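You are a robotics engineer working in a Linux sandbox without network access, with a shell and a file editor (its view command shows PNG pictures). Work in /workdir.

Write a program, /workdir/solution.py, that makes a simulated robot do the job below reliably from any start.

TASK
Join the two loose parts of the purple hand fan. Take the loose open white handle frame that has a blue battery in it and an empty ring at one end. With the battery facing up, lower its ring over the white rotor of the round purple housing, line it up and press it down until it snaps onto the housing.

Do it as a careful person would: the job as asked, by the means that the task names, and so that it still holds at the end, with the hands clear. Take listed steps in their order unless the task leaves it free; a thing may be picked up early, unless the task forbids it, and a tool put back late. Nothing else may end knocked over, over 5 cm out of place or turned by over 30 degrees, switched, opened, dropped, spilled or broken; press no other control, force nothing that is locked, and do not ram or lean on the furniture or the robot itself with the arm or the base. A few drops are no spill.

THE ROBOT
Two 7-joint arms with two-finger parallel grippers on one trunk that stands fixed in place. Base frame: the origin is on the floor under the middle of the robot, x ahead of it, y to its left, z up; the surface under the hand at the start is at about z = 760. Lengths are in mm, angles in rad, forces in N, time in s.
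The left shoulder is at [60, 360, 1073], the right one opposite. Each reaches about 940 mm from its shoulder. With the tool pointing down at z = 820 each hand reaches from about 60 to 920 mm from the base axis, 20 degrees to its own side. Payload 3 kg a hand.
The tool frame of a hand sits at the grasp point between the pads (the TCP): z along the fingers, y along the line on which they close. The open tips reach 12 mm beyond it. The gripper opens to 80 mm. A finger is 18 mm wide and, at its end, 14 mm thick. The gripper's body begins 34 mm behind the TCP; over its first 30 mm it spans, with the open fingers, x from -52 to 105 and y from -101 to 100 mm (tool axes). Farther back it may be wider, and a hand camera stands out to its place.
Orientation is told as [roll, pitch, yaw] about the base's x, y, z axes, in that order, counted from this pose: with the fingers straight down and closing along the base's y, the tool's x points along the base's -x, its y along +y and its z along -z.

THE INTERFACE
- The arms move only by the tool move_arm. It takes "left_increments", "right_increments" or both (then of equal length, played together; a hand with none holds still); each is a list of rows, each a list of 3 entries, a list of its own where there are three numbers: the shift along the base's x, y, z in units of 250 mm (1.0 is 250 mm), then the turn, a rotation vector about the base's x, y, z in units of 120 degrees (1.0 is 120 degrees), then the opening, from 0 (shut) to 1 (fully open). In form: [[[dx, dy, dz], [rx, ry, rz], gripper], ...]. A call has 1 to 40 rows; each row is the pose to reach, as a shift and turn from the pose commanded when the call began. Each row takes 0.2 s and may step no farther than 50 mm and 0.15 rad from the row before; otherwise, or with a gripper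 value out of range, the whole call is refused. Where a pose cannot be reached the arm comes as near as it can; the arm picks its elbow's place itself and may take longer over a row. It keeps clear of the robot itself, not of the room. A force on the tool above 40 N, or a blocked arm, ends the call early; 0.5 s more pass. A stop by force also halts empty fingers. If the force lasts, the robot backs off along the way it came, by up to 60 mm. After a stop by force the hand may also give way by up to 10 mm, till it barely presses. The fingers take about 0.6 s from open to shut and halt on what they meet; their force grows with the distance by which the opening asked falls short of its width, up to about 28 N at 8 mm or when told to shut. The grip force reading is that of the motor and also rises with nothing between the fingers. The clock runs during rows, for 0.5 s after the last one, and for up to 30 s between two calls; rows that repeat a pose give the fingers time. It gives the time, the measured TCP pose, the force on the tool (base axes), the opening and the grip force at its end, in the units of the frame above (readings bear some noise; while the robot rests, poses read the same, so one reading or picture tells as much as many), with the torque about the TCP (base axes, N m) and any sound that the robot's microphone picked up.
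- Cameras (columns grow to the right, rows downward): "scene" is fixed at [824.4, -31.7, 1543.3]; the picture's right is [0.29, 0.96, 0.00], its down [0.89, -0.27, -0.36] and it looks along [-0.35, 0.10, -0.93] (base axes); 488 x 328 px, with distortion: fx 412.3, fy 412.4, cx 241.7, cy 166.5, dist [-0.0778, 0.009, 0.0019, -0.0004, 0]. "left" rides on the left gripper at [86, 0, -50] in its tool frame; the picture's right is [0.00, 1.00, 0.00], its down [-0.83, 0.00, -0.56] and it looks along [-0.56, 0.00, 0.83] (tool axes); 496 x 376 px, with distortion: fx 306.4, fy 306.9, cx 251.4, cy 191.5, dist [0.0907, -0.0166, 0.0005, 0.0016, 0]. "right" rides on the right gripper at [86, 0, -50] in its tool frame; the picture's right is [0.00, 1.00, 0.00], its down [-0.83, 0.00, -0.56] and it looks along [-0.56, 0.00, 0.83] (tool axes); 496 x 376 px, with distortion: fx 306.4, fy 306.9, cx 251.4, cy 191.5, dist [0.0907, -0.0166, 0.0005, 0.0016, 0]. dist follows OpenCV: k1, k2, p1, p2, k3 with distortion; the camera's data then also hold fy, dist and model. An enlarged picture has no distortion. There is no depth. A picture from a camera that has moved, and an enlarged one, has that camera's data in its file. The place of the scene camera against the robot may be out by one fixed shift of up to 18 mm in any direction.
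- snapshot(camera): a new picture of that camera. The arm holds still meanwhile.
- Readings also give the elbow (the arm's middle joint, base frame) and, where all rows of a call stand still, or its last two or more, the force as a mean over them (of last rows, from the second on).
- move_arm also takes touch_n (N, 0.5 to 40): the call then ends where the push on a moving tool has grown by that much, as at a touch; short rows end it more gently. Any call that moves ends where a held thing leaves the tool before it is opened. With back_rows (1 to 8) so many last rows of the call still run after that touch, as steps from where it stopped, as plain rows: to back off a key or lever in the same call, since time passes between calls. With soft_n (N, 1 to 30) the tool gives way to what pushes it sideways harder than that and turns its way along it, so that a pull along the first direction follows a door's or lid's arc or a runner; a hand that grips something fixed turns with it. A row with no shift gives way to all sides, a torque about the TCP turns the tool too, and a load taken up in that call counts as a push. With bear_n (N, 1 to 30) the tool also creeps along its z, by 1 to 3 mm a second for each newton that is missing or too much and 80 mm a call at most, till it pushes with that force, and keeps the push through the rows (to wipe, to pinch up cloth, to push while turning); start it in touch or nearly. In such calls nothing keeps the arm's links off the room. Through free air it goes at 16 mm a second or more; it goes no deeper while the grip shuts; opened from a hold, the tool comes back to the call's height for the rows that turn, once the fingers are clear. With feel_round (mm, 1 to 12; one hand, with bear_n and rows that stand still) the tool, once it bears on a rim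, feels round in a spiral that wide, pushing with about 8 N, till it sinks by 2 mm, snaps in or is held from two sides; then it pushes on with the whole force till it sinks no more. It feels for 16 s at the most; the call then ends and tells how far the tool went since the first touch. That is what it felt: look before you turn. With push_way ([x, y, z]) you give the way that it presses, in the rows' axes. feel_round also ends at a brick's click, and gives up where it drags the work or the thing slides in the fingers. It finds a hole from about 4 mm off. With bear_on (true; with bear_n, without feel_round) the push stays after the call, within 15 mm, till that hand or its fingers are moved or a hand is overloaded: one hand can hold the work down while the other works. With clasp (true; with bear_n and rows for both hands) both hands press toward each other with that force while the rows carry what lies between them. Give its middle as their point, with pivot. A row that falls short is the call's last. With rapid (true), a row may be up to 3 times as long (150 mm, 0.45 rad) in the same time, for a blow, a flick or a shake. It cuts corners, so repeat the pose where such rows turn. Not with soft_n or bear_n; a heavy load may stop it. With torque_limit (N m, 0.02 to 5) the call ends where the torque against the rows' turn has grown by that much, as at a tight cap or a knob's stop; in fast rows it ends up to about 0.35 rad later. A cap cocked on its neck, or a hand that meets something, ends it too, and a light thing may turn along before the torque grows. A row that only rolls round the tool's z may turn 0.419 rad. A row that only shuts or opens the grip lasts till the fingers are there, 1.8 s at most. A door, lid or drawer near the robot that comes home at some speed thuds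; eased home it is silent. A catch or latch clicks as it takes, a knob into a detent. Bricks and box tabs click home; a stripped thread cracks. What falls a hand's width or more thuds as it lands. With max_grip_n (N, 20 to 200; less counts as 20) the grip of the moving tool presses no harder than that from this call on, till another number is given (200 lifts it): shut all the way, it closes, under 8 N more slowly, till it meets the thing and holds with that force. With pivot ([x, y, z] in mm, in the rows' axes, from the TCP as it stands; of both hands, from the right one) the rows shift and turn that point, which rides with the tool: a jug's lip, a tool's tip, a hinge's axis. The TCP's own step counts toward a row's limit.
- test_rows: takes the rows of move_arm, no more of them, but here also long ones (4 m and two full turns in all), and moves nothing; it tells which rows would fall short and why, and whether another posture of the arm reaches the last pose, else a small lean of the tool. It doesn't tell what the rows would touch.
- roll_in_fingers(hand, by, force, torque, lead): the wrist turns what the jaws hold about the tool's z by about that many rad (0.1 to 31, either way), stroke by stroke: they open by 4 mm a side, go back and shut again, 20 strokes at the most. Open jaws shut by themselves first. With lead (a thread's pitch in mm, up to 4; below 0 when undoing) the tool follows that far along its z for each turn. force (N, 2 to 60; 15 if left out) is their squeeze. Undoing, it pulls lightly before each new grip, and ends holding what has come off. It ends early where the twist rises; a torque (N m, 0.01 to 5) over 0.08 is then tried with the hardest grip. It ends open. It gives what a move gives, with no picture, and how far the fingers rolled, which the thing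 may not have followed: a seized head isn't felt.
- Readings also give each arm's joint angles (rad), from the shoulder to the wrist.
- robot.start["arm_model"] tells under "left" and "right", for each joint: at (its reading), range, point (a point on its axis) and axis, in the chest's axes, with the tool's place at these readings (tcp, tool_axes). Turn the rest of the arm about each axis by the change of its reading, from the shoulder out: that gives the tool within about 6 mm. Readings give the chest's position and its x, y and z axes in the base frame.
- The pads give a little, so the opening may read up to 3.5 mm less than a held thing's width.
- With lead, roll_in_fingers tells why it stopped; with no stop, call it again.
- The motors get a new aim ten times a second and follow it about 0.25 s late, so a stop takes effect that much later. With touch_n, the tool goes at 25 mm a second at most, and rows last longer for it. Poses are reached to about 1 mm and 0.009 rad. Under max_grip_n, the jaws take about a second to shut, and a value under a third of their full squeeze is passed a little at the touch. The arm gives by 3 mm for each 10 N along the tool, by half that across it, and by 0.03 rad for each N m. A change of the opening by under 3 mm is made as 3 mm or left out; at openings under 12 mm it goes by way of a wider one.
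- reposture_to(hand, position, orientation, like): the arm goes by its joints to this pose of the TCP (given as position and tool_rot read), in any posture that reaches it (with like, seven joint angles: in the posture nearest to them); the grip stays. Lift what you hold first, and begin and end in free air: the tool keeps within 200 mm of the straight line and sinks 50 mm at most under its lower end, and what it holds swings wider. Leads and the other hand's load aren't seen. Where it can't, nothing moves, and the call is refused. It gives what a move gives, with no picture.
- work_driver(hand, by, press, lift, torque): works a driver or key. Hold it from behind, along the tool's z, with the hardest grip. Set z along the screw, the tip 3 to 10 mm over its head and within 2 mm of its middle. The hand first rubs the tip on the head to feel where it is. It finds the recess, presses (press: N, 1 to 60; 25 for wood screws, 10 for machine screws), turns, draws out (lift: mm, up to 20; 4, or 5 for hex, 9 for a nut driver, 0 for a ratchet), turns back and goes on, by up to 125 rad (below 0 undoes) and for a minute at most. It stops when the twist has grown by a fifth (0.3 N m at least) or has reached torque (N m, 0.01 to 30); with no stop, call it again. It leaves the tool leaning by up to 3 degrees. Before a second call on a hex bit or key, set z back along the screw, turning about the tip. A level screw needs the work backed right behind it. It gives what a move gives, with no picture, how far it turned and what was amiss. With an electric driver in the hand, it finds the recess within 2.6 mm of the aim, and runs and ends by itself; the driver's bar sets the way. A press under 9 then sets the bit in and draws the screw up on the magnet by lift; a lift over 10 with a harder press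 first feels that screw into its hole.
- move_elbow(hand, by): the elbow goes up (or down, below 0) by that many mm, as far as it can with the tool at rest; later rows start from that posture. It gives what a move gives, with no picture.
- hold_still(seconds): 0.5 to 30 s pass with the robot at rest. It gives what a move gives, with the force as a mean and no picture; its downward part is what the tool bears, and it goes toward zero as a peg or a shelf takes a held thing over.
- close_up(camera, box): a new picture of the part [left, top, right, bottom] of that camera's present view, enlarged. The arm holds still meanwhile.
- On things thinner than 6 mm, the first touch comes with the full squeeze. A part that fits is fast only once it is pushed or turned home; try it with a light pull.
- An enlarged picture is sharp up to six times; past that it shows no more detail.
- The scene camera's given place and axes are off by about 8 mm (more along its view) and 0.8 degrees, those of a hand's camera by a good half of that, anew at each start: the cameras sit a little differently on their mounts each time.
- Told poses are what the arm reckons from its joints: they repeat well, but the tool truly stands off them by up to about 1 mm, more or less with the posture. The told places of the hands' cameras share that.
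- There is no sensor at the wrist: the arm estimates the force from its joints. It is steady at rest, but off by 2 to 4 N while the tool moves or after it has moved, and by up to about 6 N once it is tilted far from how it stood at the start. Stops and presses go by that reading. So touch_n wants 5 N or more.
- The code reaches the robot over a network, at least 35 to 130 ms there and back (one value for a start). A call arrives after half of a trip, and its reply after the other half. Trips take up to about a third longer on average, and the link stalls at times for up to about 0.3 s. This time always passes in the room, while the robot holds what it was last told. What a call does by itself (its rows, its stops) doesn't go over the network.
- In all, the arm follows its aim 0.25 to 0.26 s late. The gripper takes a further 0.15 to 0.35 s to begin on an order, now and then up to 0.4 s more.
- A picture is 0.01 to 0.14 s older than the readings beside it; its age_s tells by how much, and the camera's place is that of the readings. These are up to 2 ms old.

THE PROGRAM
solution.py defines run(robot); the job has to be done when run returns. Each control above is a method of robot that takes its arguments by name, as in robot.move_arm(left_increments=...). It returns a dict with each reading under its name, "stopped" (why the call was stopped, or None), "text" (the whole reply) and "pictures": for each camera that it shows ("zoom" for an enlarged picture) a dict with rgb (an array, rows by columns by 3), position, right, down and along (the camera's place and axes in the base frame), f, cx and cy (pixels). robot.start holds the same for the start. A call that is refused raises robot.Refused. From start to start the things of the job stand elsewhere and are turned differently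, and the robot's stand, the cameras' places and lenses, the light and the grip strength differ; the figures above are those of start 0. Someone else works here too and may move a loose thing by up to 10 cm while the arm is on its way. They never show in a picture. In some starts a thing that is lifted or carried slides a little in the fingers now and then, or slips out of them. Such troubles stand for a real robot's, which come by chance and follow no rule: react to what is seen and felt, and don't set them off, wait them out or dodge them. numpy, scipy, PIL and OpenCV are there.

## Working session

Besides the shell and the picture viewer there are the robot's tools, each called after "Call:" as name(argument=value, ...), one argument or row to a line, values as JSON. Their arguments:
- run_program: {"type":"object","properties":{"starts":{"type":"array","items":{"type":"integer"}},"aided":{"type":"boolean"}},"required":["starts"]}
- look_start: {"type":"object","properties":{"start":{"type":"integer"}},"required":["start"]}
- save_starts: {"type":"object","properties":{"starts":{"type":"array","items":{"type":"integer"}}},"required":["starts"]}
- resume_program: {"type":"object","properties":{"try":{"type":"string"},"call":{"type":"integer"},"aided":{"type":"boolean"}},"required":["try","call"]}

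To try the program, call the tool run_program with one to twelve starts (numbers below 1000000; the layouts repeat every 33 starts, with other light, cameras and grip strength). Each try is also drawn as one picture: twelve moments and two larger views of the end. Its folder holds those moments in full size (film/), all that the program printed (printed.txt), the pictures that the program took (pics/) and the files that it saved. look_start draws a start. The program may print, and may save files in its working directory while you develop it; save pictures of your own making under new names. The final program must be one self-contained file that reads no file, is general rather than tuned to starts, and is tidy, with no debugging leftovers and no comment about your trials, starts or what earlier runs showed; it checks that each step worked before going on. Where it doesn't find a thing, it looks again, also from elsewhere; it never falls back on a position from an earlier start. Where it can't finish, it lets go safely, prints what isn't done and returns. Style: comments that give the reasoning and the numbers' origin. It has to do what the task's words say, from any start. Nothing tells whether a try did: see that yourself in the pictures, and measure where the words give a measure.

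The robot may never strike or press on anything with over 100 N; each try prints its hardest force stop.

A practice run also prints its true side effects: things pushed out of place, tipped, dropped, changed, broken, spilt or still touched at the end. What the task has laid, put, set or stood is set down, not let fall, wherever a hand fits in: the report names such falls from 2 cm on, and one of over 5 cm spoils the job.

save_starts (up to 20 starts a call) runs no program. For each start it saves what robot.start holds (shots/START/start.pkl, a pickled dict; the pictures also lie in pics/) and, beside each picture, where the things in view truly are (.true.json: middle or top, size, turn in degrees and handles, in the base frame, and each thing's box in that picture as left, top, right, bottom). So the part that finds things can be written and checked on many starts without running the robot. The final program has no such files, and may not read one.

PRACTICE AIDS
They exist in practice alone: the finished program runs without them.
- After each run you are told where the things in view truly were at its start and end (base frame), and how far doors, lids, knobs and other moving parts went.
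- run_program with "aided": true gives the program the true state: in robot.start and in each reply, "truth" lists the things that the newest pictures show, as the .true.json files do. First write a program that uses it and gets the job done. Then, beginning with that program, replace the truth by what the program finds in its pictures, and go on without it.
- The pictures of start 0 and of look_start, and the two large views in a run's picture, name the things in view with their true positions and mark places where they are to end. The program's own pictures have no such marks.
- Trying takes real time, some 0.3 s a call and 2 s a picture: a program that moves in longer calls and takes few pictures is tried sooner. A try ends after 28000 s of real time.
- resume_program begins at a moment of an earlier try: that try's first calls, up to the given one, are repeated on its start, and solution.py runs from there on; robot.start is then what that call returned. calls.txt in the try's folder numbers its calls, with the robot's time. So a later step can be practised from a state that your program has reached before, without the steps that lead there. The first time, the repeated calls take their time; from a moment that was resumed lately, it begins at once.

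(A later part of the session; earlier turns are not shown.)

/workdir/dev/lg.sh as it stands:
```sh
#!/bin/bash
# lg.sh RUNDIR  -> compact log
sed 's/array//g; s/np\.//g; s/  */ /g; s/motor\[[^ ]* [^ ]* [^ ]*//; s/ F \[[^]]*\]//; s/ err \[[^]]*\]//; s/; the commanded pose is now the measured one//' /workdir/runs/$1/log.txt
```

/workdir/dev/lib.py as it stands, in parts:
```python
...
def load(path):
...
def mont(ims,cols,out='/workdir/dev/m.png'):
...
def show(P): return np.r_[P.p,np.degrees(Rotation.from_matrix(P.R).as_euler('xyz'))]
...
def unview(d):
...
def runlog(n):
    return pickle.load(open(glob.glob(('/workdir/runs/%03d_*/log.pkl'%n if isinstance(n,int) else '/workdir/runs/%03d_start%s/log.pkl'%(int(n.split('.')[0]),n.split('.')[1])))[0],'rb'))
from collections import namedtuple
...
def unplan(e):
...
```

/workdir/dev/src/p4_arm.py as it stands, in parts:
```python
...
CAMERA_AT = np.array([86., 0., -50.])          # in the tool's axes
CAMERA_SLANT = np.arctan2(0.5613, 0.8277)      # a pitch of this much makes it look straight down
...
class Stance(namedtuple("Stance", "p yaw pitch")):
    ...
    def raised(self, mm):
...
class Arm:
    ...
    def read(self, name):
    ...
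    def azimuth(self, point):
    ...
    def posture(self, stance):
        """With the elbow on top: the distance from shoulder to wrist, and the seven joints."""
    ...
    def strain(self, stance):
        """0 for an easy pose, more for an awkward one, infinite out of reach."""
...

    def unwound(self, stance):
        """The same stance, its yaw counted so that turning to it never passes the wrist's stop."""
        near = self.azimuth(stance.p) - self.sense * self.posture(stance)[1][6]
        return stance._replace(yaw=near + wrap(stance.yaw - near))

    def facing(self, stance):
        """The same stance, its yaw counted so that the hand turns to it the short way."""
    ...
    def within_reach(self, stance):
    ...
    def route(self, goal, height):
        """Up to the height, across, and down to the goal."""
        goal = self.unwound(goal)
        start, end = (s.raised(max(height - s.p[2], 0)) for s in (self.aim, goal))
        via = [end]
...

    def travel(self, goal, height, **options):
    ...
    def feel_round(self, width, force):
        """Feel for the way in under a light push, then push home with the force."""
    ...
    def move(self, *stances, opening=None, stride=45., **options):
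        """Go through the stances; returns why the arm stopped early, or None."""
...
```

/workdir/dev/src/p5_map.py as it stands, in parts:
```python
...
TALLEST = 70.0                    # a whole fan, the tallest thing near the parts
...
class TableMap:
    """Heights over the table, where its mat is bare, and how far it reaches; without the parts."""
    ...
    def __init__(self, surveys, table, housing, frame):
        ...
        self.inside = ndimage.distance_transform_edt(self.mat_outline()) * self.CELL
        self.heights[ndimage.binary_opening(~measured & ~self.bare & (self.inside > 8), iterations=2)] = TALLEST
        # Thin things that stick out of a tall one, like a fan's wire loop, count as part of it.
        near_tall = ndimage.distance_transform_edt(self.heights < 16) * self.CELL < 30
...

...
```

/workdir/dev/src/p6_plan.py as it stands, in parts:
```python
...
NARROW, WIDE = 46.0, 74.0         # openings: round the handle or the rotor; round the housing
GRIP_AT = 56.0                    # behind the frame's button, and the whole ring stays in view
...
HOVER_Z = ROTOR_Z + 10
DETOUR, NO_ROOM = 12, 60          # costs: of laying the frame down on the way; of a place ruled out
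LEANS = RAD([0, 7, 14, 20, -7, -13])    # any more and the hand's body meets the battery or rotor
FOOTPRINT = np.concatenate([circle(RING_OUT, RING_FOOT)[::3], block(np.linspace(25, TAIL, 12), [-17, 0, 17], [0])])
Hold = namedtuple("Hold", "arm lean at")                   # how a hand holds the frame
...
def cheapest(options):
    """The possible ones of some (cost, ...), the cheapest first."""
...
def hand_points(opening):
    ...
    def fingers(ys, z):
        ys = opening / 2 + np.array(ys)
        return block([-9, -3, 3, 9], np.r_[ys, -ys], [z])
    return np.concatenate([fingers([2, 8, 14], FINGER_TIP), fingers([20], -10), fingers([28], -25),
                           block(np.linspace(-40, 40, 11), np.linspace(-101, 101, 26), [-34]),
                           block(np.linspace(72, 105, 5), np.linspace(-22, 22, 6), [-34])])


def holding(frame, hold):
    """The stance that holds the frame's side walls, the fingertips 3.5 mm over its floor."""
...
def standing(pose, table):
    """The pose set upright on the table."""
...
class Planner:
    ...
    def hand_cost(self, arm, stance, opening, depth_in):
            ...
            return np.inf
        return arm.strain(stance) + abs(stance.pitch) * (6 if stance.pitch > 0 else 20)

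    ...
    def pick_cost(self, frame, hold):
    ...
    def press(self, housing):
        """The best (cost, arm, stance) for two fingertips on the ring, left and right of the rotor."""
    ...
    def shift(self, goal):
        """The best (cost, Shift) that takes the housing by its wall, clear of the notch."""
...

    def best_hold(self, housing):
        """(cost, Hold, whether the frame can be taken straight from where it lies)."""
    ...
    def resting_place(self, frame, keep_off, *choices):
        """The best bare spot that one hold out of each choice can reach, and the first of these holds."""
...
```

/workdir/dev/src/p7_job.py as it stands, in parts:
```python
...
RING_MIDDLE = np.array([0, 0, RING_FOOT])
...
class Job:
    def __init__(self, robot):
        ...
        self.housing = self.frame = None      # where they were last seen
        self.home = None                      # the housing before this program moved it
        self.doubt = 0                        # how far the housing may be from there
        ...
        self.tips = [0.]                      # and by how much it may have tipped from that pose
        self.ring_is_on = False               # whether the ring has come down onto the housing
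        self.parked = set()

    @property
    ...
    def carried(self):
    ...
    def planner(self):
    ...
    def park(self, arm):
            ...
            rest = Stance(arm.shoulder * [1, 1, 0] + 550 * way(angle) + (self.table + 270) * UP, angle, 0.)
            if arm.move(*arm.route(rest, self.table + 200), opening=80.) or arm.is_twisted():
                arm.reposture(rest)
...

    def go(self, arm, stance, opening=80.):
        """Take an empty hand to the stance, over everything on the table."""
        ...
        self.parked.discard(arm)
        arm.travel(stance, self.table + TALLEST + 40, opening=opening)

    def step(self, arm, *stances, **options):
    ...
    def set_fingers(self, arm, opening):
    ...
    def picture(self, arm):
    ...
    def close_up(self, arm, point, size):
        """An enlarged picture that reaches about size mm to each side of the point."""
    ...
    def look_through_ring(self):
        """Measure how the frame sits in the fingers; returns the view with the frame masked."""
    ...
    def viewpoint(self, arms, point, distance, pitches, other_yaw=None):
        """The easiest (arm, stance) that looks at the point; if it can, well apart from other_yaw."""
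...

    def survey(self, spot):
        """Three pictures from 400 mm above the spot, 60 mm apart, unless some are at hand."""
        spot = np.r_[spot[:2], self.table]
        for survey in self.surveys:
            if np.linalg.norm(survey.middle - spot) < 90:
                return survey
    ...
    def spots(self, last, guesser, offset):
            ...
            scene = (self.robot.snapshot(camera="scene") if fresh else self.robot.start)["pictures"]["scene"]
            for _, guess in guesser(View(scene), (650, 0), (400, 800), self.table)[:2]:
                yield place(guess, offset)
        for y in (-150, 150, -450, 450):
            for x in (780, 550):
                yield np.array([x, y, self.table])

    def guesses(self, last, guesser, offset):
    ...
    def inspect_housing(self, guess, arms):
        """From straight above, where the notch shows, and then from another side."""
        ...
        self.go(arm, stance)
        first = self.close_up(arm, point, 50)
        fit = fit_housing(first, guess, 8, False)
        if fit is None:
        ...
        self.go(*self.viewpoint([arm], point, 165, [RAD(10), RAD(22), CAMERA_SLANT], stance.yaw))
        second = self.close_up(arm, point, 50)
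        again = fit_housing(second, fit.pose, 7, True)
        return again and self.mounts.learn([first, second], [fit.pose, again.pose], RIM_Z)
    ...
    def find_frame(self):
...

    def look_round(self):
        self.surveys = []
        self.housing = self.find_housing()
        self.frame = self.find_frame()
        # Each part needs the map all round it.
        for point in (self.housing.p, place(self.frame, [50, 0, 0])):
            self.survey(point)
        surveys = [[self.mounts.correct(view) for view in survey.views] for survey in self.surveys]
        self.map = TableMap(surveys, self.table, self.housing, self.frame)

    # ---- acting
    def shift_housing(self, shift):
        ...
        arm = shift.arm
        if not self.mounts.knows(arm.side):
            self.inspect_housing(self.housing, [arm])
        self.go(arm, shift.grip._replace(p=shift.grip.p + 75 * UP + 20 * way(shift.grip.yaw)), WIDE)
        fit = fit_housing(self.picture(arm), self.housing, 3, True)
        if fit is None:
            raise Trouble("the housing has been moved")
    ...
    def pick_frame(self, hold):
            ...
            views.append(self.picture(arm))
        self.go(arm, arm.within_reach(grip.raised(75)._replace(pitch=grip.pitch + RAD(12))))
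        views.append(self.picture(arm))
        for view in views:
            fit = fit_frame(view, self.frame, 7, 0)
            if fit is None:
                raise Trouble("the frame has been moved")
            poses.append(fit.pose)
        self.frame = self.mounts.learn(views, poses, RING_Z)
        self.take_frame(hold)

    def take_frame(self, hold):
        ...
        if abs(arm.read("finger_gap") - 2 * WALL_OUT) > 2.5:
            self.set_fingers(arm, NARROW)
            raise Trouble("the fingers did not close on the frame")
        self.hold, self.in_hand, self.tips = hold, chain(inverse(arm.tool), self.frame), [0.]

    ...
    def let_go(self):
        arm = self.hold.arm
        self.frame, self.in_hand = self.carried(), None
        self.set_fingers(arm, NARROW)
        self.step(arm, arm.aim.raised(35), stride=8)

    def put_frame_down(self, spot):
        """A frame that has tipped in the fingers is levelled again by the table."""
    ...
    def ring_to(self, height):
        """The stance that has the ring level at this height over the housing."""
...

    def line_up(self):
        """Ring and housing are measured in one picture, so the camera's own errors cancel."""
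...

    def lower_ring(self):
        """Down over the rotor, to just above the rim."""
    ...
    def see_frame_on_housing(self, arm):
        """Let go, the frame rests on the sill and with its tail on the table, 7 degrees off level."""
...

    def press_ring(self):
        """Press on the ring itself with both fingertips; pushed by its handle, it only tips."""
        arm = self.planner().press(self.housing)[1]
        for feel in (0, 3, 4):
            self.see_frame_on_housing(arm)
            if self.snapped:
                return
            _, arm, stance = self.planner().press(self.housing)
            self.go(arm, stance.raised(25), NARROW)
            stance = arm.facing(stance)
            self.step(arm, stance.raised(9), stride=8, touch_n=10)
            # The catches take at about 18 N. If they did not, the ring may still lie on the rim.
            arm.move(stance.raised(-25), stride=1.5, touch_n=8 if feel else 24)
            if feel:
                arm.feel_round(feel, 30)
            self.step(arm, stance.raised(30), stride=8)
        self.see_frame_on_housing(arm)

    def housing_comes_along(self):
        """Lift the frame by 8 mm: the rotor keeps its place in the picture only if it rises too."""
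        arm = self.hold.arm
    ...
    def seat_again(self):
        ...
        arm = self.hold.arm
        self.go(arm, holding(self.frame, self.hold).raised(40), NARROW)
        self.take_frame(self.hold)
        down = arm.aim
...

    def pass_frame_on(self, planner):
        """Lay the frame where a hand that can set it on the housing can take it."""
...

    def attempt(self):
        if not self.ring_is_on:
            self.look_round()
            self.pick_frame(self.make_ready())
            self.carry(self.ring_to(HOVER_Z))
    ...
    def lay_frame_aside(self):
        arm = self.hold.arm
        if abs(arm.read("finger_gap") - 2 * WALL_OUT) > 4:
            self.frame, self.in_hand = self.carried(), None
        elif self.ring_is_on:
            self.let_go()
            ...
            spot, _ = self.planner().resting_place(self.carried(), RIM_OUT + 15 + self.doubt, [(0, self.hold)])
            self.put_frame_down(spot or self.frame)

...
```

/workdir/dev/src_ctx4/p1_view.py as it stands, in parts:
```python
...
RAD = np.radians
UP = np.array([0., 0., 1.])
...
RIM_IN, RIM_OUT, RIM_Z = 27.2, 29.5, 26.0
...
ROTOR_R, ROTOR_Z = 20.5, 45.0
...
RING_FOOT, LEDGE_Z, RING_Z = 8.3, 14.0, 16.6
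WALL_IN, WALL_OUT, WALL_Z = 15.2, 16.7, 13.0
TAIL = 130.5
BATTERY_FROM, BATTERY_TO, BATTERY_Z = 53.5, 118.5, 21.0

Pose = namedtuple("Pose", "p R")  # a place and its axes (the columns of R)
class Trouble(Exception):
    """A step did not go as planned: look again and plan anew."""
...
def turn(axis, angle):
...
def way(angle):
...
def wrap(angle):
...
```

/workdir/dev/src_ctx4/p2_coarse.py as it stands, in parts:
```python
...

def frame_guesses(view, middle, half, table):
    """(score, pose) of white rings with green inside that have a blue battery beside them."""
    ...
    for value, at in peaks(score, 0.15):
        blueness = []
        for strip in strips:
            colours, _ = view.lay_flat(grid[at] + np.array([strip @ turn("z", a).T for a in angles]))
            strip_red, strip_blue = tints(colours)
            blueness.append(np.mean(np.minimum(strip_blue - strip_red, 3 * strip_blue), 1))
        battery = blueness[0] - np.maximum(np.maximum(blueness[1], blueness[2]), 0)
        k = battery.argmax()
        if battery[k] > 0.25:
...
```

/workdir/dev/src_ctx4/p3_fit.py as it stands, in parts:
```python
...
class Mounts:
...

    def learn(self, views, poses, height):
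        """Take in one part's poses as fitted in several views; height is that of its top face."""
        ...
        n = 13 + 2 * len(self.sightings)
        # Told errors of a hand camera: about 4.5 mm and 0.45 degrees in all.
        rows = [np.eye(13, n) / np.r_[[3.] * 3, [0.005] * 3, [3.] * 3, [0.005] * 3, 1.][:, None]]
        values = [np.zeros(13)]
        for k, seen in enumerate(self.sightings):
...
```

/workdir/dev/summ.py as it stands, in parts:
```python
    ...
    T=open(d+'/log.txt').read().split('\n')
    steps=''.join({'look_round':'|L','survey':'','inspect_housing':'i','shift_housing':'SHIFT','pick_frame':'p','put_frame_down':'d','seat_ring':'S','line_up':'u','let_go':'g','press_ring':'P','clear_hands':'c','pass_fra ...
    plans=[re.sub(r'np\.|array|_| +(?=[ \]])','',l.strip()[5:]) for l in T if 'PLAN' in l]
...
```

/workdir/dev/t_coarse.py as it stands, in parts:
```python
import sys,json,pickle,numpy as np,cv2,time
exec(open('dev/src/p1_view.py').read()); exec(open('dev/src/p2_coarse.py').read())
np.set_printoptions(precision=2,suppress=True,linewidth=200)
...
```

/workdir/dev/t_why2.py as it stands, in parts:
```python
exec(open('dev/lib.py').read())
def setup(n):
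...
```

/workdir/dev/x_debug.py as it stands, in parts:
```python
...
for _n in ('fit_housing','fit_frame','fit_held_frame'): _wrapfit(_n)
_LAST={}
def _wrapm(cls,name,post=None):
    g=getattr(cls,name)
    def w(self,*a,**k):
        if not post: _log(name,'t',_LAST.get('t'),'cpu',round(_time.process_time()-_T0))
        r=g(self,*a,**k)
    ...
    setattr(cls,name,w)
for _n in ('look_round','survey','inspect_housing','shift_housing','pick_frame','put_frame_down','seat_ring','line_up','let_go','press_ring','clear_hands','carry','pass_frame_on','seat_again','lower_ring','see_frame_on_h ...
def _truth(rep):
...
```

```bash
cd /workdir; dev/lg.sh 027_start24 | cut -c1-200 | sed -n '22,48p' | sed 's/handl.*//'
```

```text
survey t 32.1 cpu 4
survey t 32.1 cpu 4
survey t 32.1 cpu 4
 PLAN (12.0, 'right', 0, False, None) room 0
pass_frame_on t 32.1 cpu 12
 REST (([ 794. , -188. , 761.02, 0. , 0. , 134. ]), 'left', 20, 84)
pick_frame t 32.1 cpu 17
 move r 18 [ 576.9 -548. 1031.02] [-20. 0.] gap 80.0 q3 -0.019 q7 -0.002 
 move l 20 [740.12 106.77 923.49] [-118.75 0. ] gap 80.0 q3 0.054 q7 -1.698  
 move l 9 [794.57 -40.39 887.98] [-165. 34.14] gap 80.0 q3 -0.08 q7 -1.902  
 move l 20 [771.61 -7.16 880.51] [-33.3 0. ] gap 80.0 q3 -0.068 q7 -0.12  
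 move l 20 [804.64 -1.47 872.56] [106.82 20.36] gap 80.0 q3 -0.257 q7 1.997  
 move l 6 [805.65 2.42 853.87] [134. 32.] gap 80.0 q3 -0.723 q7 2.059  
 fit_frame guess [864. -58. 761.02 0. 0. 134. ] -> (([867.94, -58.78, 751.98, -0. , -0.06, 135.45]), 0.89, 266)
 fit_frame guess [864. -58. 761.02 0. 0. 134. ] -> (([864.36, -60.48, 752.67, 0.02, -0.08, 135.43]), 0.85, 266)
 learn [864.53 -57.05 760.29 0. 0. 135.44] L [-2.36 2.5 -7.43 -0.06 -0.02 -0. ] R [-4.61 3.96 9.51 -0.09 -0.12 -0. ] table 760.29
 move l 3 [804.68 1.89 808.14] [135.44 20. ] gap 46.0 q3 -1.012 q7 2.077 out of reach  
['left hand out of reach, approached as far as the arm can: row 1 (row 1: joint 7 at its end (1 is at the shoulder); short by 18.0 mm and 0.087 rad)']
clear_hands t 70.3 cpu 18
 move l 3 [805.4 1.6 870.29] [134.01 30.31] gap 46.0 q3 -1.019 q7 2.084 out of reach  
['left hand out of reach, approached as far as the arm can: row 2 (row 2: joint 7 at its end (1 is at the shoulder); short by 11.0 mm and 0.0 rad)']
 move l 20 [ 591.04 514.07 1025.91] [27.13 0. ] gap 80.0 q3 -1.021 q7 2.072 out of reach  
['left hand out of reach, approached as far as the arm can: row 1 (row 1: joint 7 at its end (1 is at the shoulder); short by 24.0 mm and 0.0 rad)']
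look_round t 72.6 cpu 18
survey t 72.6 cpu 18
 move r 15 [ 804.09 -325.98 1070.66] [-90. 34.14] gap 80.0 q3 0.162 q7 1.396 
 move r 3 [ 763.64 -370.29 1070.66] [-90. 34.14] gap 80.0 q3 0.147 q7 1.29 
```

```bash
cd /workdir; python - <<'P'
p='dev/src/p2_coarse.py'; s=open(p).read()
s=s.replace('''def frame_guesses(''','''def blueness(rgb):
    """About 1.5 on the battery, near 0 on white and purple, below 0 on the mat."""
    red, blue = tints(rgb)
    return np.minimum(blue - red, 3 * blue)


def frame_guesses(''')
s=s.replace('''        blueness = []
        for strip in strips:
            colours, _ = view.lay_flat(grid[at] + np.array([strip @ turn("z", a).T for a in angles]))
            strip_red, strip_blue = tints(colours)
            blueness.append(np.mean(np.minimum(strip_blue - strip_red, 3 * strip_blue), 1))
        battery = blueness[0] - np.maximum(np.maximum(blueness[1], blueness[2]), 0)
''','''        lines = [grid[at] + np.array([strip @ turn("z", a).T for a in angles]) for strip in strips]
        core, left, right = (blueness(view.lay_flat(points)[0]).mean(1) for points in lines)
        battery = core - np.maximum(np.maximum(left, right), 0)
''')
s+='''

def battery_bar(view, middle, half, table):
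    """The blue bar nearest to middle: (its pose, with x along it either way; its width), or None.

    This finds a frame that leans on something or stands on its side, too.
    """
    grid = level_grid(middle, half, 1, table + BATTERY_Z)
    rgb, known = view.lay_flat(grid)
    blue = blueness(rgb) * known
    # The floor beyond the table is blue as well, but paler.
    for least in (0.5, 0.8, 1.1, 1.4):
        mask = cv2.morphologyEx((blue > least).astype(np.uint8), cv2.MORPH_CLOSE, np.ones((3, 3)))
        mask = cv2.morphologyEx(mask, cv2.MORPH_OPEN, np.ones((3, 3)))
        bars = []
        for outline in cv2.findContours(mask, cv2.RETR_LIST, cv2.CHAIN_APPROX_SIMPLE)[0]:
            centre, (a, b), angle = cv2.minAreaRect(outline)
            if 52 < max(a, b) < 75 and 3 < min(a, b) < 24 and cv2.contourArea(outline) > 0.65 * a * b:
                pose = Pose(grid[0, 0] + [*centre, 0], turn("z", RAD(angle + 90 * (b > a))))
                bars.append((pose, min(a, b) + 1))
        if bars:
            return min(bars, key=lambda bar: np.linalg.norm((bar[0].p - middle)[:2]))
    return None
'''
open(p,'w').write(s)
P
cat > dev/t_bar.py <<'P'
exec(open('dev/lib.py').read())
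for d in sorted(glob.glob('runs/02[3467]_*')):
    L=pickle.load(open(d+'/log.pkl','rb')); out=[]
    for e in L:
        if e[0]=='plan' and not out:
            sv,table,h,f,home=unplan(e); c=place(f,[86,0,0])
            v=min((s[0] for s in sv),key=lambda v:np.linalg.norm((v.camera.p-c)[:2])); b=battery_bar(v,c,200,table)
            out.append('S '+('None' if b is None else '%4.1f %4.1f %4.1fd w%4.1f'%(*place(inverse(f),b[0].p)[:2]-[86,0],np.degrees(wrap(2*(heading(b[0])-heading(f))))/2,b[1])))
        if e[0]=='fit_frame' and e[4] and len(out)<2 and abs(show(Pose(*e[4][0]))[4])<1:
            v=unview(e[1]); f=Pose(*e[4][0]); c=place(f,[86,0,0]); b=battery_bar(v,c,100,f.p[2])
            out.append('C '+('None' if b is None else '%4.1f %4.1f %4.1fd w%4.1f'%(*place(inverse(f),b[0].p)[:2]-[86,0],np.degrees(wrap(2*(heading(b[0])-heading(f))))/2,b[1])))
    print(d[5:].replace('_start','.'),*out,end=' || ' )
P
python dev/t_bar.py; echo; ls runs/021_start6/pics | tail -12 | tr '\n' ' '
```

```text
023.10 S  0.3 -0.7 -1.0d w20.8 C  0.4 -0.0  0.0d w19.4 || 023.11 S -0.7 -0.7 -1.0d w20.8 C  0.7 -0.0 -0.4d w19.4 || 023.2 S  1.0  1.4  1.0d w22.2 C  0.7 -0.0 -0.4d w19.4 || 023.3 S -0.7  0.0 -1.0d w20.8 C  0.4 -0.0 -0.1d w19.4 || 023.4 S -0.0 -1.4 -1.0d w20.8 C  0.7 -0.0 -0.3d w19.4 || 023.5 S -0.4 -1.4 -1.0d w20.8 C  0.4 -0.0 -0.5d w19.4 || 023.7 S -0.7 -1.0 -1.0d w20.1 C  0.7  0.3 -0.2d w19.1 || 023.8 S -0.7 -0.7 -1.0d w20.8 C  0.7 -0.0  0.1d w19.4 || 024.12 S  0.7 -1.1 -1.0d w20.1 C  0.4  0.4  0.3d w20.1 || 024.13 S -0.4 -1.8 -1.0d w21.5 C  0.4 -0.3 -0.1d w20.1 || 024.14 S  0.7 -1.1 -1.0d w21.5 || 024.15 S  0.7  0.7  1.0d w20.8 C -2.8  0.7 -0.2d w20.8 || 024.16 S  0.7 -0.4 -1.0d w21.5 C  0.4 -1.1 -0.5d w22.9 || 024.17 S  1.0  1.4  1.0d w22.2 C -3.5  1.4  0.2d w23.6 || 024.18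 S -0.4 -1.4 -1.0d w20.8 C  0.4  0.0  0.2d w19.4 || 024.4 S -0.4 -1.2 -0.1d w20.6 C  0.7 -0.0 -0.2d w19.4 || 026.10 S  0.7 -1.1 -1.0d w20.1 C  0.7 -0.0  0.0d w19.4 || 026.13 S -0.0 -1.1 -1.0d w21.5 C  0.4 -0.3 -0.1d w20.1 || 026.14 S  0.7 -0.7 -1.0d w20.8 C  0.7  0.0  0.2d w19.4 || 026.19 S  0.7  1.8  1.0d w20.1 || 026.20 S -0.0  1.0  0.0d w21.0 C -4.0  1.5  0.0d w24.0 || 026.21 S  0.3  0.7  1.0d w22.2 C  0.7  0.3 -0.3d w20.1 || 027.19 S  0.3  1.4  1.0d w20.8 C  0.7 -0.3  0.0d w18.7 || 027.22 S  1.0 -0.7 -1.0d w20.8 C -2.5  1.4 -0.4d w23.6 || 027.23 S -0.4 -0.3 -1.0d w21.5 C -1.8  0.9 -3.8d w25.0 || 027.24 S  1.0  2.1  1.0d w20.8 C  0.7 -0.0 -0.5d w19.4 || 027.25 S -0.7  1.0  1.0d w20.1 || 027.26 S -0.7 -1.4 -1.0d w20.8 || 027.27 S  1.4  1.4  1.0d w20.8 C  0.7  0.0  0.1d w19.4 || 027.28 S -1.1 -1.0 -1.0d w21.5 C  0.4  0.4  0.1d w20.1 || 027.29 S  0.3  1.1  1.0d w21.5 || 027.30 S -0.0 -1.1 -1.0d w20.1 C  0.4  0.4 -0.1d w18.7 || 027.31 S -1.1 -0.7 -1.0d w20.8 C  0.7 -0.0 -0.5d w19.4 || 027.32 S  1.0  0.0  0.0d w21.0 C -4.3  0.9 -2.4d w23.0 || 
188_left.json 188_left.png 190_left.json 190_left.png 192_left.json 192_left.png 194_left.json 194_left.png 196_left.json 196_left.png 198_left.json 198_left.png 
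```

```bash
cd /workdir; sed -i 's/3 < min(a, b) < 24/3 < min(a, b) < 28/' dev/src/p2_coarse.py; python - <<'P'
exec(open('dev/lib.py').read())
fs=sorted(glob.glob('runs/021_start6/pics/*_*.json')); ims=[]
for f in fs:
    k=int(os.path.basename(f)[:3])
    if k<44 or 'scene' in f or 'true' in f: continue
    v=View(load(f[:-5])); b=battery_bar(v,np.array([760,0,760.]),200,760)
    if b and len(ims)<6:
        print(k,show(b[0]),b[1],v.camera.p)
        g=place(b[0],level_grid((0,0),(110,60),.3,0)); ims.append(v.lay_flat(g)[0][...,::-1].astype('u1')); cv2.putText(ims[-1].copy(),str(k),(4,16),0,.5,(0,255,255))
L=runlog('27.27'); e=[e for e in L if e[0]=='plan'][1]; sv,table,h,f,home=unplan(e)
v=sv[0][0]; b=battery_bar(v,h.p,200,table); print(show(b[0]),b[1]); g=place(b[0],level_grid((0,0),(110,60),.3,0)); ims=ims[:3]+[v.lay_flat(g)[0][...,::-1].astype('u1')]
mont(ims,2)
P
```

```text
44 [732.9   -9.88 781.     0.     0.   147.89] 18.17380714416504 [ 715.3 -108.8 1162.8]
46 [733.89  -8.57 781.     0.     0.   144.69] 16.470460891723633 [ 694.  -164.4 1161.9]
48 [734.04 -10.71 781.     0.     0.   145.75] 16.582273483276367 [ 658.1  -87.4 1162.8]
58 [732.1  -14.85 781.     0.     0.   146.82] 28.459041595458984 [ 649.2 -110.7  912.7]
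74 [732.65 -15.27 781.     0.     0.   147.09] 28.60704231262207 [ 647.3 -113.5  913.1]
88 [732.5  -15.   781.     0.     0.   146.31] 28.735010147094727 [ 648.7 -113.   913.4]
[ 649.15 -169.48  781.14    0.      0.    141.34] 21.927284240722656
```

View /workdir/dev/m.png

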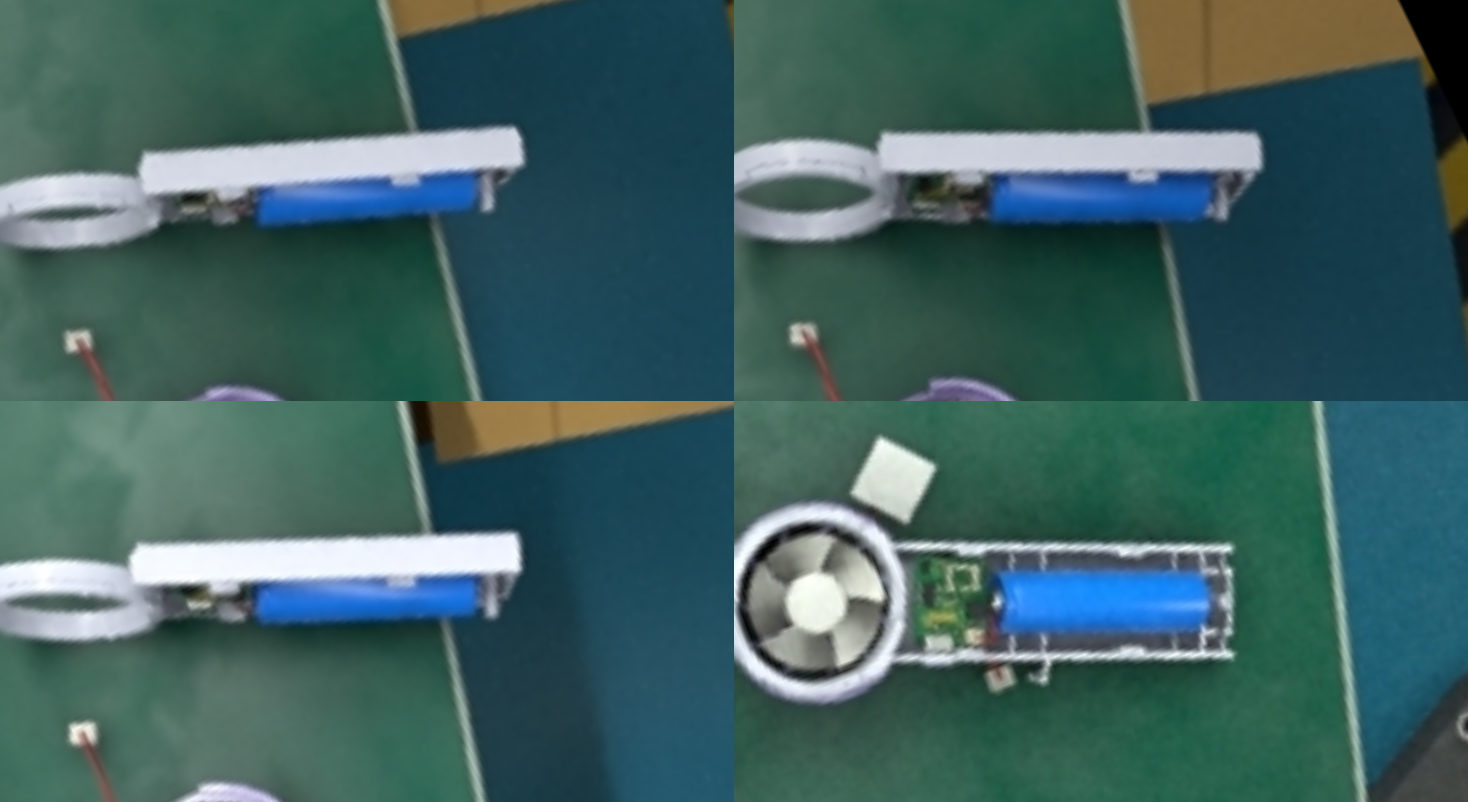

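```bash
cd /workdir; python - <<'P'
def sub(s,a,b):
    assert a in s, a
    return s.replace(a,b)
p='dev/src/p1_view.py'; s=open(p).read()
s=sub(s,"BATTERY_FROM, BATTERY_TO, BATTERY_Z = 53.5, 118.5, 21.0","BATTERY_FROM, BATTERY_MIDDLE, BATTERY_TO, BATTERY_Z = 53.5, 86.0, 118.5, 21.0")
open(p,'w').write(s)

p='dev/src/p2_coarse.py'; s=open(p).read()
a=s.index("def battery_bar(")
s=s[:a]+'''def frame_by_battery(view, last, half, table):
    """A frame within half of its last pose, found by its blue bar however it leans; or None.

    Gives the pose as if it lay flat and, in case it stands on its side, the side (+1 or -1 along
    y) to which its floor faces. That is where the white wall shows beside the bar.
    """
    middle = place(last, [BATTERY_MIDDLE, 0, 0])
    grid = level_grid(middle, half, 1, table + BATTERY_Z)
    rgb, known = view.lay_flat(grid)
    blue = blueness(rgb) * known
    bars = []
    # The ground beyond the table is blue as well, but paler.
    for least in (0.5, 0.8, 1.1, 1.4):
        mask = cv2.morphologyEx((blue > least).astype(np.uint8), cv2.MORPH_CLOSE, np.ones((3, 3)))
        mask = cv2.morphologyEx(mask, cv2.MORPH_OPEN, np.ones((3, 3)))
        for outline in cv2.findContours(mask, cv2.RETR_LIST, cv2.CHAIN_APPROX_SIMPLE)[0]:
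            centre, (a, b), angle = cv2.minAreaRect(outline)
            if 52 < max(a, b) < 75 and 3 < min(a, b) < 28 and cv2.contourArea(outline) > 0.65 * a * b:
                bars.append((grid[0, 0] + [*centre, 0], min(a, b), RAD(angle + 90 * (b > a))))
        if bars:
            break
    else:
        return None
    centre, width, angle = min(bars, key=lambda bar: np.linalg.norm(bar[0] - middle))
    # A fall turns the frame by less than a quarter turn, which tells ring from tail.
    bar = Pose(centre, turn("z", heading(last) + wrap(2 * (angle - heading(last))) / 2))
    beside = block(np.arange(-30, 31, 3), width / 2 + np.array([3, 5, 7]), [0])
    side = max((1, -1), key=lambda k: view.lay_flat(place(bar, k * beside)[None])[0].min(-1).mean())
    origin = [-BATTERY_MIDDLE, side * max(BATTERY_Z - width - 2, 0) / 2, -BATTERY_Z]
    return Pose(place(bar, origin), bar.R), side
'''
open(p,'w').write(s)

p='dev/src/p3_fit.py'; s=open(p).read()
s=sub(s,'''    def learn(self''','''    def margin(self, side):
        """How far off a part may seem in this hand's pictures: three times the told error at first."""
        return 7 if self.knows(side) else 15

    def learn(self''')
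s=sub(s,"""        # Told errors of a hand camera: about 4.5 mm and 0.45 degrees in all.
        rows = [np.eye(13, n) / np.r_[[3.] * 3, [0.005] * 3, [3.] * 3, [0.005] * 3, 1.][:, None]]
""","""        # Told errors of a hand camera: about 4.5 mm, more along its view, and 0.45 degrees.
        errors = [3.5, 3.5, 5.5, 0.005, 0.005, 0.005]
        rows = [np.eye(13, n) / np.r_[errors, errors, 1.][:, None]]
""")
open(p,'w').write(s)

p='dev/src/p4_arm.py'; s=open(p).read()
s=sub(s,'''        """Up to the height, across, and down to the goal."""
        goal = self.unwound(goal)
''','''        """Up to the height, across, and down to the goal."""
''')
s=sub(s,'''    def unwound(self, stance):
        """The same stance, its yaw counted so that turning to it never passes the wrist's stop."""
        near = self.azimuth(stance.p) - self.sense * self.posture(stance)[1][6]
''','''    def unwound(self, stance, sequel=None):
        """The same stance, its yaw counted so that the wrist's stop is not in the way to it or its sequel."""
        sequel = sequel or stance
        near = self.azimuth(sequel.p) - self.sense * self.posture(sequel)[1][6]
''')
open(p,'w').write(s)

p='dev/src/p5_map.py'; s=open(p).read()
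s=sub(s,"""        self.heights[ndimage.binary_opening(~measured & ~self.bare & (self.inside > 8), iterations=2)] = TALLEST
""","""        unknown = ndimage.binary_opening(~measured & ~self.bare & (self.inside > 8), iterations=2)
        self.heights[unknown], self.unknown = TALLEST, self.grid[unknown]
""")
open(p,'w').write(s)

p='dev/src/p6_plan.py'; s=open(p).read()
s=sub(s,"LEANS = RAD([0, 7, 14, 20, -7, -13])    # any more and the hand's body meets the battery or rotor",
 "LEANS = RAD([0, 7, 14, 20, -7, -13, -17, -21])   # any more and the hand meets the battery or rotor")
s=sub(s,"""                           block(np.linspace(72, 105, 5), np.linspace(-22, 22, 6), [-34])])
""","""                           camera + np.outer(105 - camera[:, 0], [0, 0, -np.tan(CAMERA_SLANT)])])
""")
s=sub(s,"""        return block([-9, -3, 3, 9], np.r_[ys, -ys], [z])
""","""        return block([-9, -3, 3, 9], np.r_[ys, -ys], [z])
    camera = block(np.linspace(70, 105, 5), np.linspace(-22, 22, 6), [-34])     # its face slants up from there
""")
s=sub(s,"""    def best_hold(self""",'''    def rescue_hold(self):
        """For a frame that may lie anyhow: at its balance point, the camera leaning clear of the ring."""
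        holds = [Hold(arm, lean, at) for arm in self.arms for lean in LEANS for at in (GRIP_AT, 70, 84)]
        options = cheapest((self.pick_cost(self.frame, hold) + 30 * abs(hold.lean - RAD(14)) - hold.at / 10, hold)
                           for hold in holds)
        return options[0][1] if options else None

    def best_hold(self''')
s=sub(s,"abs(stance.pitch) * (6 if stance.pitch > 0 else 20)","(6 * stance.pitch if stance.pitch > 0 else 90 * stance.pitch ** 2)")
s=sub(s,"""        return arm.strain(stance) + (6""","""        # Leaning back, the camera comes down close to the ring and sees it less well.
        return arm.strain(stance) + (6""")
open(p,'w').write(s)

p='dev/src/p7_job.py'; s=open(p).read()
s=sub(s,"""        self.ring_is_on = False               # whether the ring has come down onto the housing
""","""        self.ring_is_on = False               # whether the ring has come down onto the housing
        self.astray = False                   # whether the frame may have fallen and lie anyhow
""")
s=sub(s,"arm.move(*arm.route(rest, self.table + 200), opening=80.)","arm.move(*arm.route(arm.unwound(rest), self.table + 200), opening=80.)")
s=sub(s,"def go(self, arm, stance, opening=80.):","def go(self, arm, stance, opening=80., sequel=None):")
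s=sub(s,"arm.travel(stance, self.table + TALLEST + 40, opening=opening)","arm.travel(arm.unwound(stance, sequel), self.table + TALLEST + 40, opening=opening)")
s=sub(s,"fit = fit_housing(first, guess, 8, False)","fit = fit_housing(first, guess, self.mounts.margin(arm.side) + 2, False)")
s=sub(s,"again = fit_housing(second, fit.pose, 7, True)","again = fit_housing(second, fit.pose, self.mounts.margin(arm.side), True)")
s=sub(s,"first = self.close_up(arm, point, 50)","first = self.close_up(arm, point, 55)")
s=sub(s,"second = self.close_up(arm, point, 50)","second = self.close_up(arm, point, 55)")
s=sub(s,"""        surveys = [[self.mounts.correct(view) for view in survey.views] for survey in self.surveys]
        self.map = TableMap(surveys, self.table, self.housing, self.frame)
""","""        self.draw_map()
        # Whatever the map does not show counts as tall, and the hand needs 150 mm round the housing.
        distances = np.linalg.norm(self.map.unknown - self.housing.p, axis=1)
        if (distances < 150).any():
            self.survey(self.map.unknown[distances.argmin()], reuse=0)
            self.draw_map()
""")
s=sub(s,"""    def look_round(self):""","""    def draw_map(self):
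        surveys = [[self.mounts.correct(view) for view in survey.views] for survey in self.surveys]
        self.map = TableMap(surveys, self.table, self.housing, self.frame)

    def look_round(self):""")
s=sub(s,'''    def survey(self, spot):
        """Three pictures from 400 mm above the spot, 60 mm apart, unless some are at hand."""''','''    def survey(self, spot, reuse=90):
        """Three pictures from 400 mm above the spot, 60 mm apart, unless some near it are at hand."""''')
s=sub(s,"np.linalg.norm(survey.middle - spot) < 90","np.linalg.norm(survey.middle - spot) < reuse")
s=sub(s,"""        if not self.mounts.knows(arm.side):
            self.inspect_housing(self.housing, [arm])
        self.go(arm, shift.grip._replace(p=shift.grip.p + 75 * UP + 20 * way(shift.grip.yaw)), WIDE)
        fit = fit_housing(self.picture(arm), self.housing, 3, True)
""","""        if not self.mounts.knows(arm.side) and not self.inspect_housing(self.housing, [arm]):
            raise Trouble("the housing has been moved")
        self.go(arm, shift.grip._replace(p=shift.grip.p + 75 * UP + 20 * way(shift.grip.yaw)), WIDE, shift.grip)
        fit = fit_housing(self.picture(arm), self.housing, 4, True)
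""")
s=sub(s,"""        self.go(arm, arm.within_reach(grip.raised(75)._replace(pitch=grip.pitch + RAD(12))))
        views.append(self.picture(arm))
        for view in views:
            fit = fit_frame(view, self.frame, 7, 0)
            if fit is None:
""","""        # Leaning a little more brings the whole ring into view.
        above = grip.raised(75)._replace(pitch=min(grip.pitch + RAD(12), LEANS.max()))
        self.go(arm, arm.within_reach(above), sequel=grip)
        views.append(self.picture(arm))
        for view in views:
            fit = fit_frame(view, self.frame, self.mounts.margin(arm.side), 0)
            if fit is None:
                self.astray = True
""")
s=sub(s,"""            self.set_fingers(arm, NARROW)
            raise Trouble("the fingers did not close on the frame")""","""            self.set_fingers(arm, NARROW)
            self.astray = True
            raise Trouble("the fingers did not close on the frame")""")
a=s.index("    def line_up(self):"); b=s.index("    def lower_ring(self):")
s=s[:a]+'''    def see_housing(self, view):
        fit = fit_housing(view, self.housing, 2, True) or fit_housing(view, self.housing, 7, True)
        if fit:
            self.housing = standing(fit.pose, self.table)
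        return bool(fit)

    def line_up(self):
        """Ring and housing are measured in one picture, so the camera's own errors cancel."""
        arm = self.hold.arm
        if not self.see_housing(self.look_through_ring()):
            # The ring may hide the rim: go to where the rim shows through it.
            ring = place(self.carried(), RING_MIDDLE)
            sight = ring - place(arm.tool, CAMERA_AT)
            wanted = self.housing.p + RIM_Z * UP + sight * (HOVER_Z + RING_Z - RIM_Z) / sight[2]
            self.step(arm, arm.aim._replace(p=arm.aim.p + wanted - ring), stride=15)
            if not self.see_housing(self.look_through_ring()):
                self.doubt = 100
                raise Trouble("the housing has been moved")
        for _ in range(4):
            off = chain(inverse(self.housing), self.carried())
            if np.hypot(*off.p[:2]) < 1.5 and abs(heading(off)) < RAD(1.5) and abs(pitch_of(off)) < RAD(2):
                return
            self.step(arm, self.ring_to(HOVER_Z), stride=15)
            self.see_housing(self.look_through_ring())
        raise Trouble("the ring does not stay over the housing")

'''+s[b:]
s=sub(s,"""self.table)
                return
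            _, stance = self.viewpoint([arm], point, 170, [CAMERA_SLANT, RAD(20)], stance.yaw)
        self.ring_is_on = False
        raise Trouble("the frame does not lie on the housing")
""","""self.table)
                return True
            _, stance = self.viewpoint([arm], point, 170, [CAMERA_SLANT, RAD(20)], stance.yaw)
        return False
""")
a=s.index("    def press_ring(self):"); b=s.index("    def housing_comes_along(self):")
s=s[:a]+'''    def press_ring(self):
        """Press on the ring itself with both fingertips; pushed by its handle, it only tips."""
        arm = self.planner().press(self.housing)[1]
        for feel in (0, 3, 4, None):
            if not self.see_frame_on_housing(arm):
                self.ring_is_on, self.astray = False, True
                raise Trouble("the frame does not lie on the housing")
            if self.snapped or feel is None:
                return
            _, arm, stance = self.planner().press(self.housing)
            self.go(arm, stance.raised(25), NARROW, stance)
            stance = arm.facing(stance)
            self.step(arm, stance.raised(9), stride=8, touch_n=10)
            # The catches take at about 18 N. If they did not, the ring may still lie on the rim.
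            arm.move(stance.raised(-25), stride=1.5, touch_n=8 if feel else 24)
            if feel:
                arm.feel_round(feel, 30)
            self.step(arm, stance.raised(30), stride=8)

'''+s[b:]
s=sub(s,"""        self.go(arm, holding(self.frame, self.hold).raised(40), NARROW)
""","""        grip = holding(self.frame, self.hold)
        self.go(arm, grip.raised(40), NARROW, grip)
""")
s=sub(s,"""    def pass_frame_on(self""",'''    def lay_frame_flat(self, hold, floor_side):
        """Take a frame that leans on something, or stands on its side, to a bare spot."""
        arm = hold.arm
        grip = holding(self.frame, hold)
        self.go(arm, grip.raised(55), 62., grip)
        arm.move(arm.facing(grip), stride=5, touch_n=8)
        self.set_fingers(arm, 0.)
        self.hold, self.in_hand, self.tips = hold, chain(inverse(arm.tool), self.frame), RAD([-12, 0, 12])
        gap, down = arm.read("finger_gap"), arm.aim
        if not BATTERY_Z - 6 < gap < 2 * WALL_OUT + 8:
            self.let_go()
            raise Trouble("the fingers did not close on the fallen frame")
        if np.linalg.norm(self.frame.p - self.housing.p) < 10:
            if self.housing_comes_along():
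                self.step(arm, down, stride=2)
                self.ring_is_on = True
                return self.let_go()
            self.step(arm, down.raised(ROTOR_Z), stride=4)
        spot, _ = self.planner().resting_place(self.frame, RIM_OUT + 25, [(0, hold)])
        spot = spot or self.taken_from
        if gap > BATTERY_Z + 5:
            return self.put_frame_down(spot)
        # On its side it is pushed over by its upper wall, and falls 22 mm toward its floor.
        across = floor_side * spot.R[:, 1]
        self.put_frame_down(Pose(spot.p - 22 * across, spot.R))
        beside = arm.aim.raised(-11)
        self.step(arm, beside, beside._replace(p=beside.p + 46 * across), stride=4, touch_n=10)
        self.frame = spot

    def recover_frame(self):
        """See how a fallen frame lies, until it lies flat or with its ring in the housing."""
        for _ in range(4):
            survey = self.survey(place(self.frame, [BATTERY_MIDDLE, 0, 0]), reuse=0)
            sightings = (frame_by_battery(view, self.frame, 200, self.table) for view in survey.views)
            self.frame, _ = next(filter(None, sightings), (self.frame, 0))
            hold = self.planner().rescue_hold()
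            if hold is None:
                break
            arm = hold.arm
            self.go(*self.viewpoint([arm], place(self.frame, [BATTERY_MIDDLE, 0, BATTERY_Z]), 230, [CAMERA_SLANT]))
            view = self.picture(arm)
            sighting = frame_by_battery(view, self.frame, 70, self.table)
            if sighting is None:
                break
            self.frame, floor_side = sighting
            fit = fit_frame(view, self.frame, self.mounts.margin(arm.side), RAD(9))
            if fit and fit.pose.R[2, 2] > np.cos(RAD(4)):
                break
            off = chain(inverse(self.housing), self.frame)
            if np.linalg.norm(off.p) < 8 and abs(heading(off)) < RAD(5) and self.see_frame_on_housing(arm):
                self.ring_is_on = True
            else:
                self.lay_frame_flat(hold, floor_side)
            if self.ring_is_on:
                break
        self.astray = False

    def pass_frame_on(self''')
s=sub(s,"""    def attempt(self):
""","""    def attempt(self):
        if self.astray and not self.ring_is_on:
            self.recover_frame()
""")
s=sub(s,"""        if abs(arm.read("finger_gap") - 2 * WALL_OUT) > 4:
            self.frame, self.in_hand = self.carried(), None
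""","""        if arm.read("finger_gap") < BATTERY_Z - 6:
            self.frame, self.in_hand, self.astray = self.carried(), None, True
""")
s=sub(s,"self.put_frame_down(spot or self.frame)","self.put_frame_down(spot or self.taken_from)")
s=sub(s,"""        self.frame = self.mounts.learn(views, poses, RING_Z)
""","""        self.frame = self.taken_from = self.mounts.learn(views, poses, RING_Z)
""")
s=sub(s,"""        self.frame = self.find_frame()
""","""        self.frame = self.taken_from = self.find_frame()
""")
s=sub(s,"""        self.home = None  ""","""        self.taken_from = None                # where the frame last lay well
        self.home = None  """)
s=sub(s,"""            self.frame, self.in_hand = self.carried(), None
            self.set_fingers(arm, NARROW)
        for arm""","""            self.frame, self.in_hand, self.astray = self.carried(), None, True
            self.set_fingers(arm, NARROW)
        for arm""")
open(p,'w').write(s)
p='dev/x_debug.py'; s=open(p).read()
s=s.replace("'seat_again',","'seat_again','recover_frame','lay_frame_flat',")
s=s.replace("_LAST={}\n","""_LAST={}
_fb=frame_by_battery
def frame_by_battery(view,last,half,table):
    r=_fb(view,last,half,table); _log('   battery',r and (_show(r[0]),r[1])); _LOG.append(('battery',_pv(view),tuple(last),(half,table),r and (tuple(r[0]),r[1],0))); return r
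""")
open(p,'w').write(s)
p='dev/summ.py'; s=open(p).read()
s=s.replace("'seat_again':'AGAIN'","'seat_again':'AGAIN','recover_frame':'|R','lay_frame_flat':'FLAT'")
open(p,'w').write(s)
P
dev/build.sh dev/x_debug.py;  OMP_NUM_THREADS=1 python dev/t_plans.py '027_start2[569]' '027_start32' '026_start13' '023_start3'
```

```text
1688 solution.py
027_start25 NOPLAN 5.3s
027_start26 relay(l7@84,141mm,0deg) relay(r0@56,7mm,0deg) relay(r0@56,11mm,0deg) relay(r0@56,7mm,0deg) 72.3s
027_start29 shift(l,10mm,-20deg,c8) join(r0,c0,room0) 0.7s
027_start32 join(l-13,c10,room0) 1.4s
026_start13 shift(r,21mm,-10deg,c27) relay(l0@84,47mm,75deg) join(r-7,c6,room0) 8.7s
023_start3 relay(l20@84,202mm,0deg) join(r-13,c10,room0) 8.2s
```

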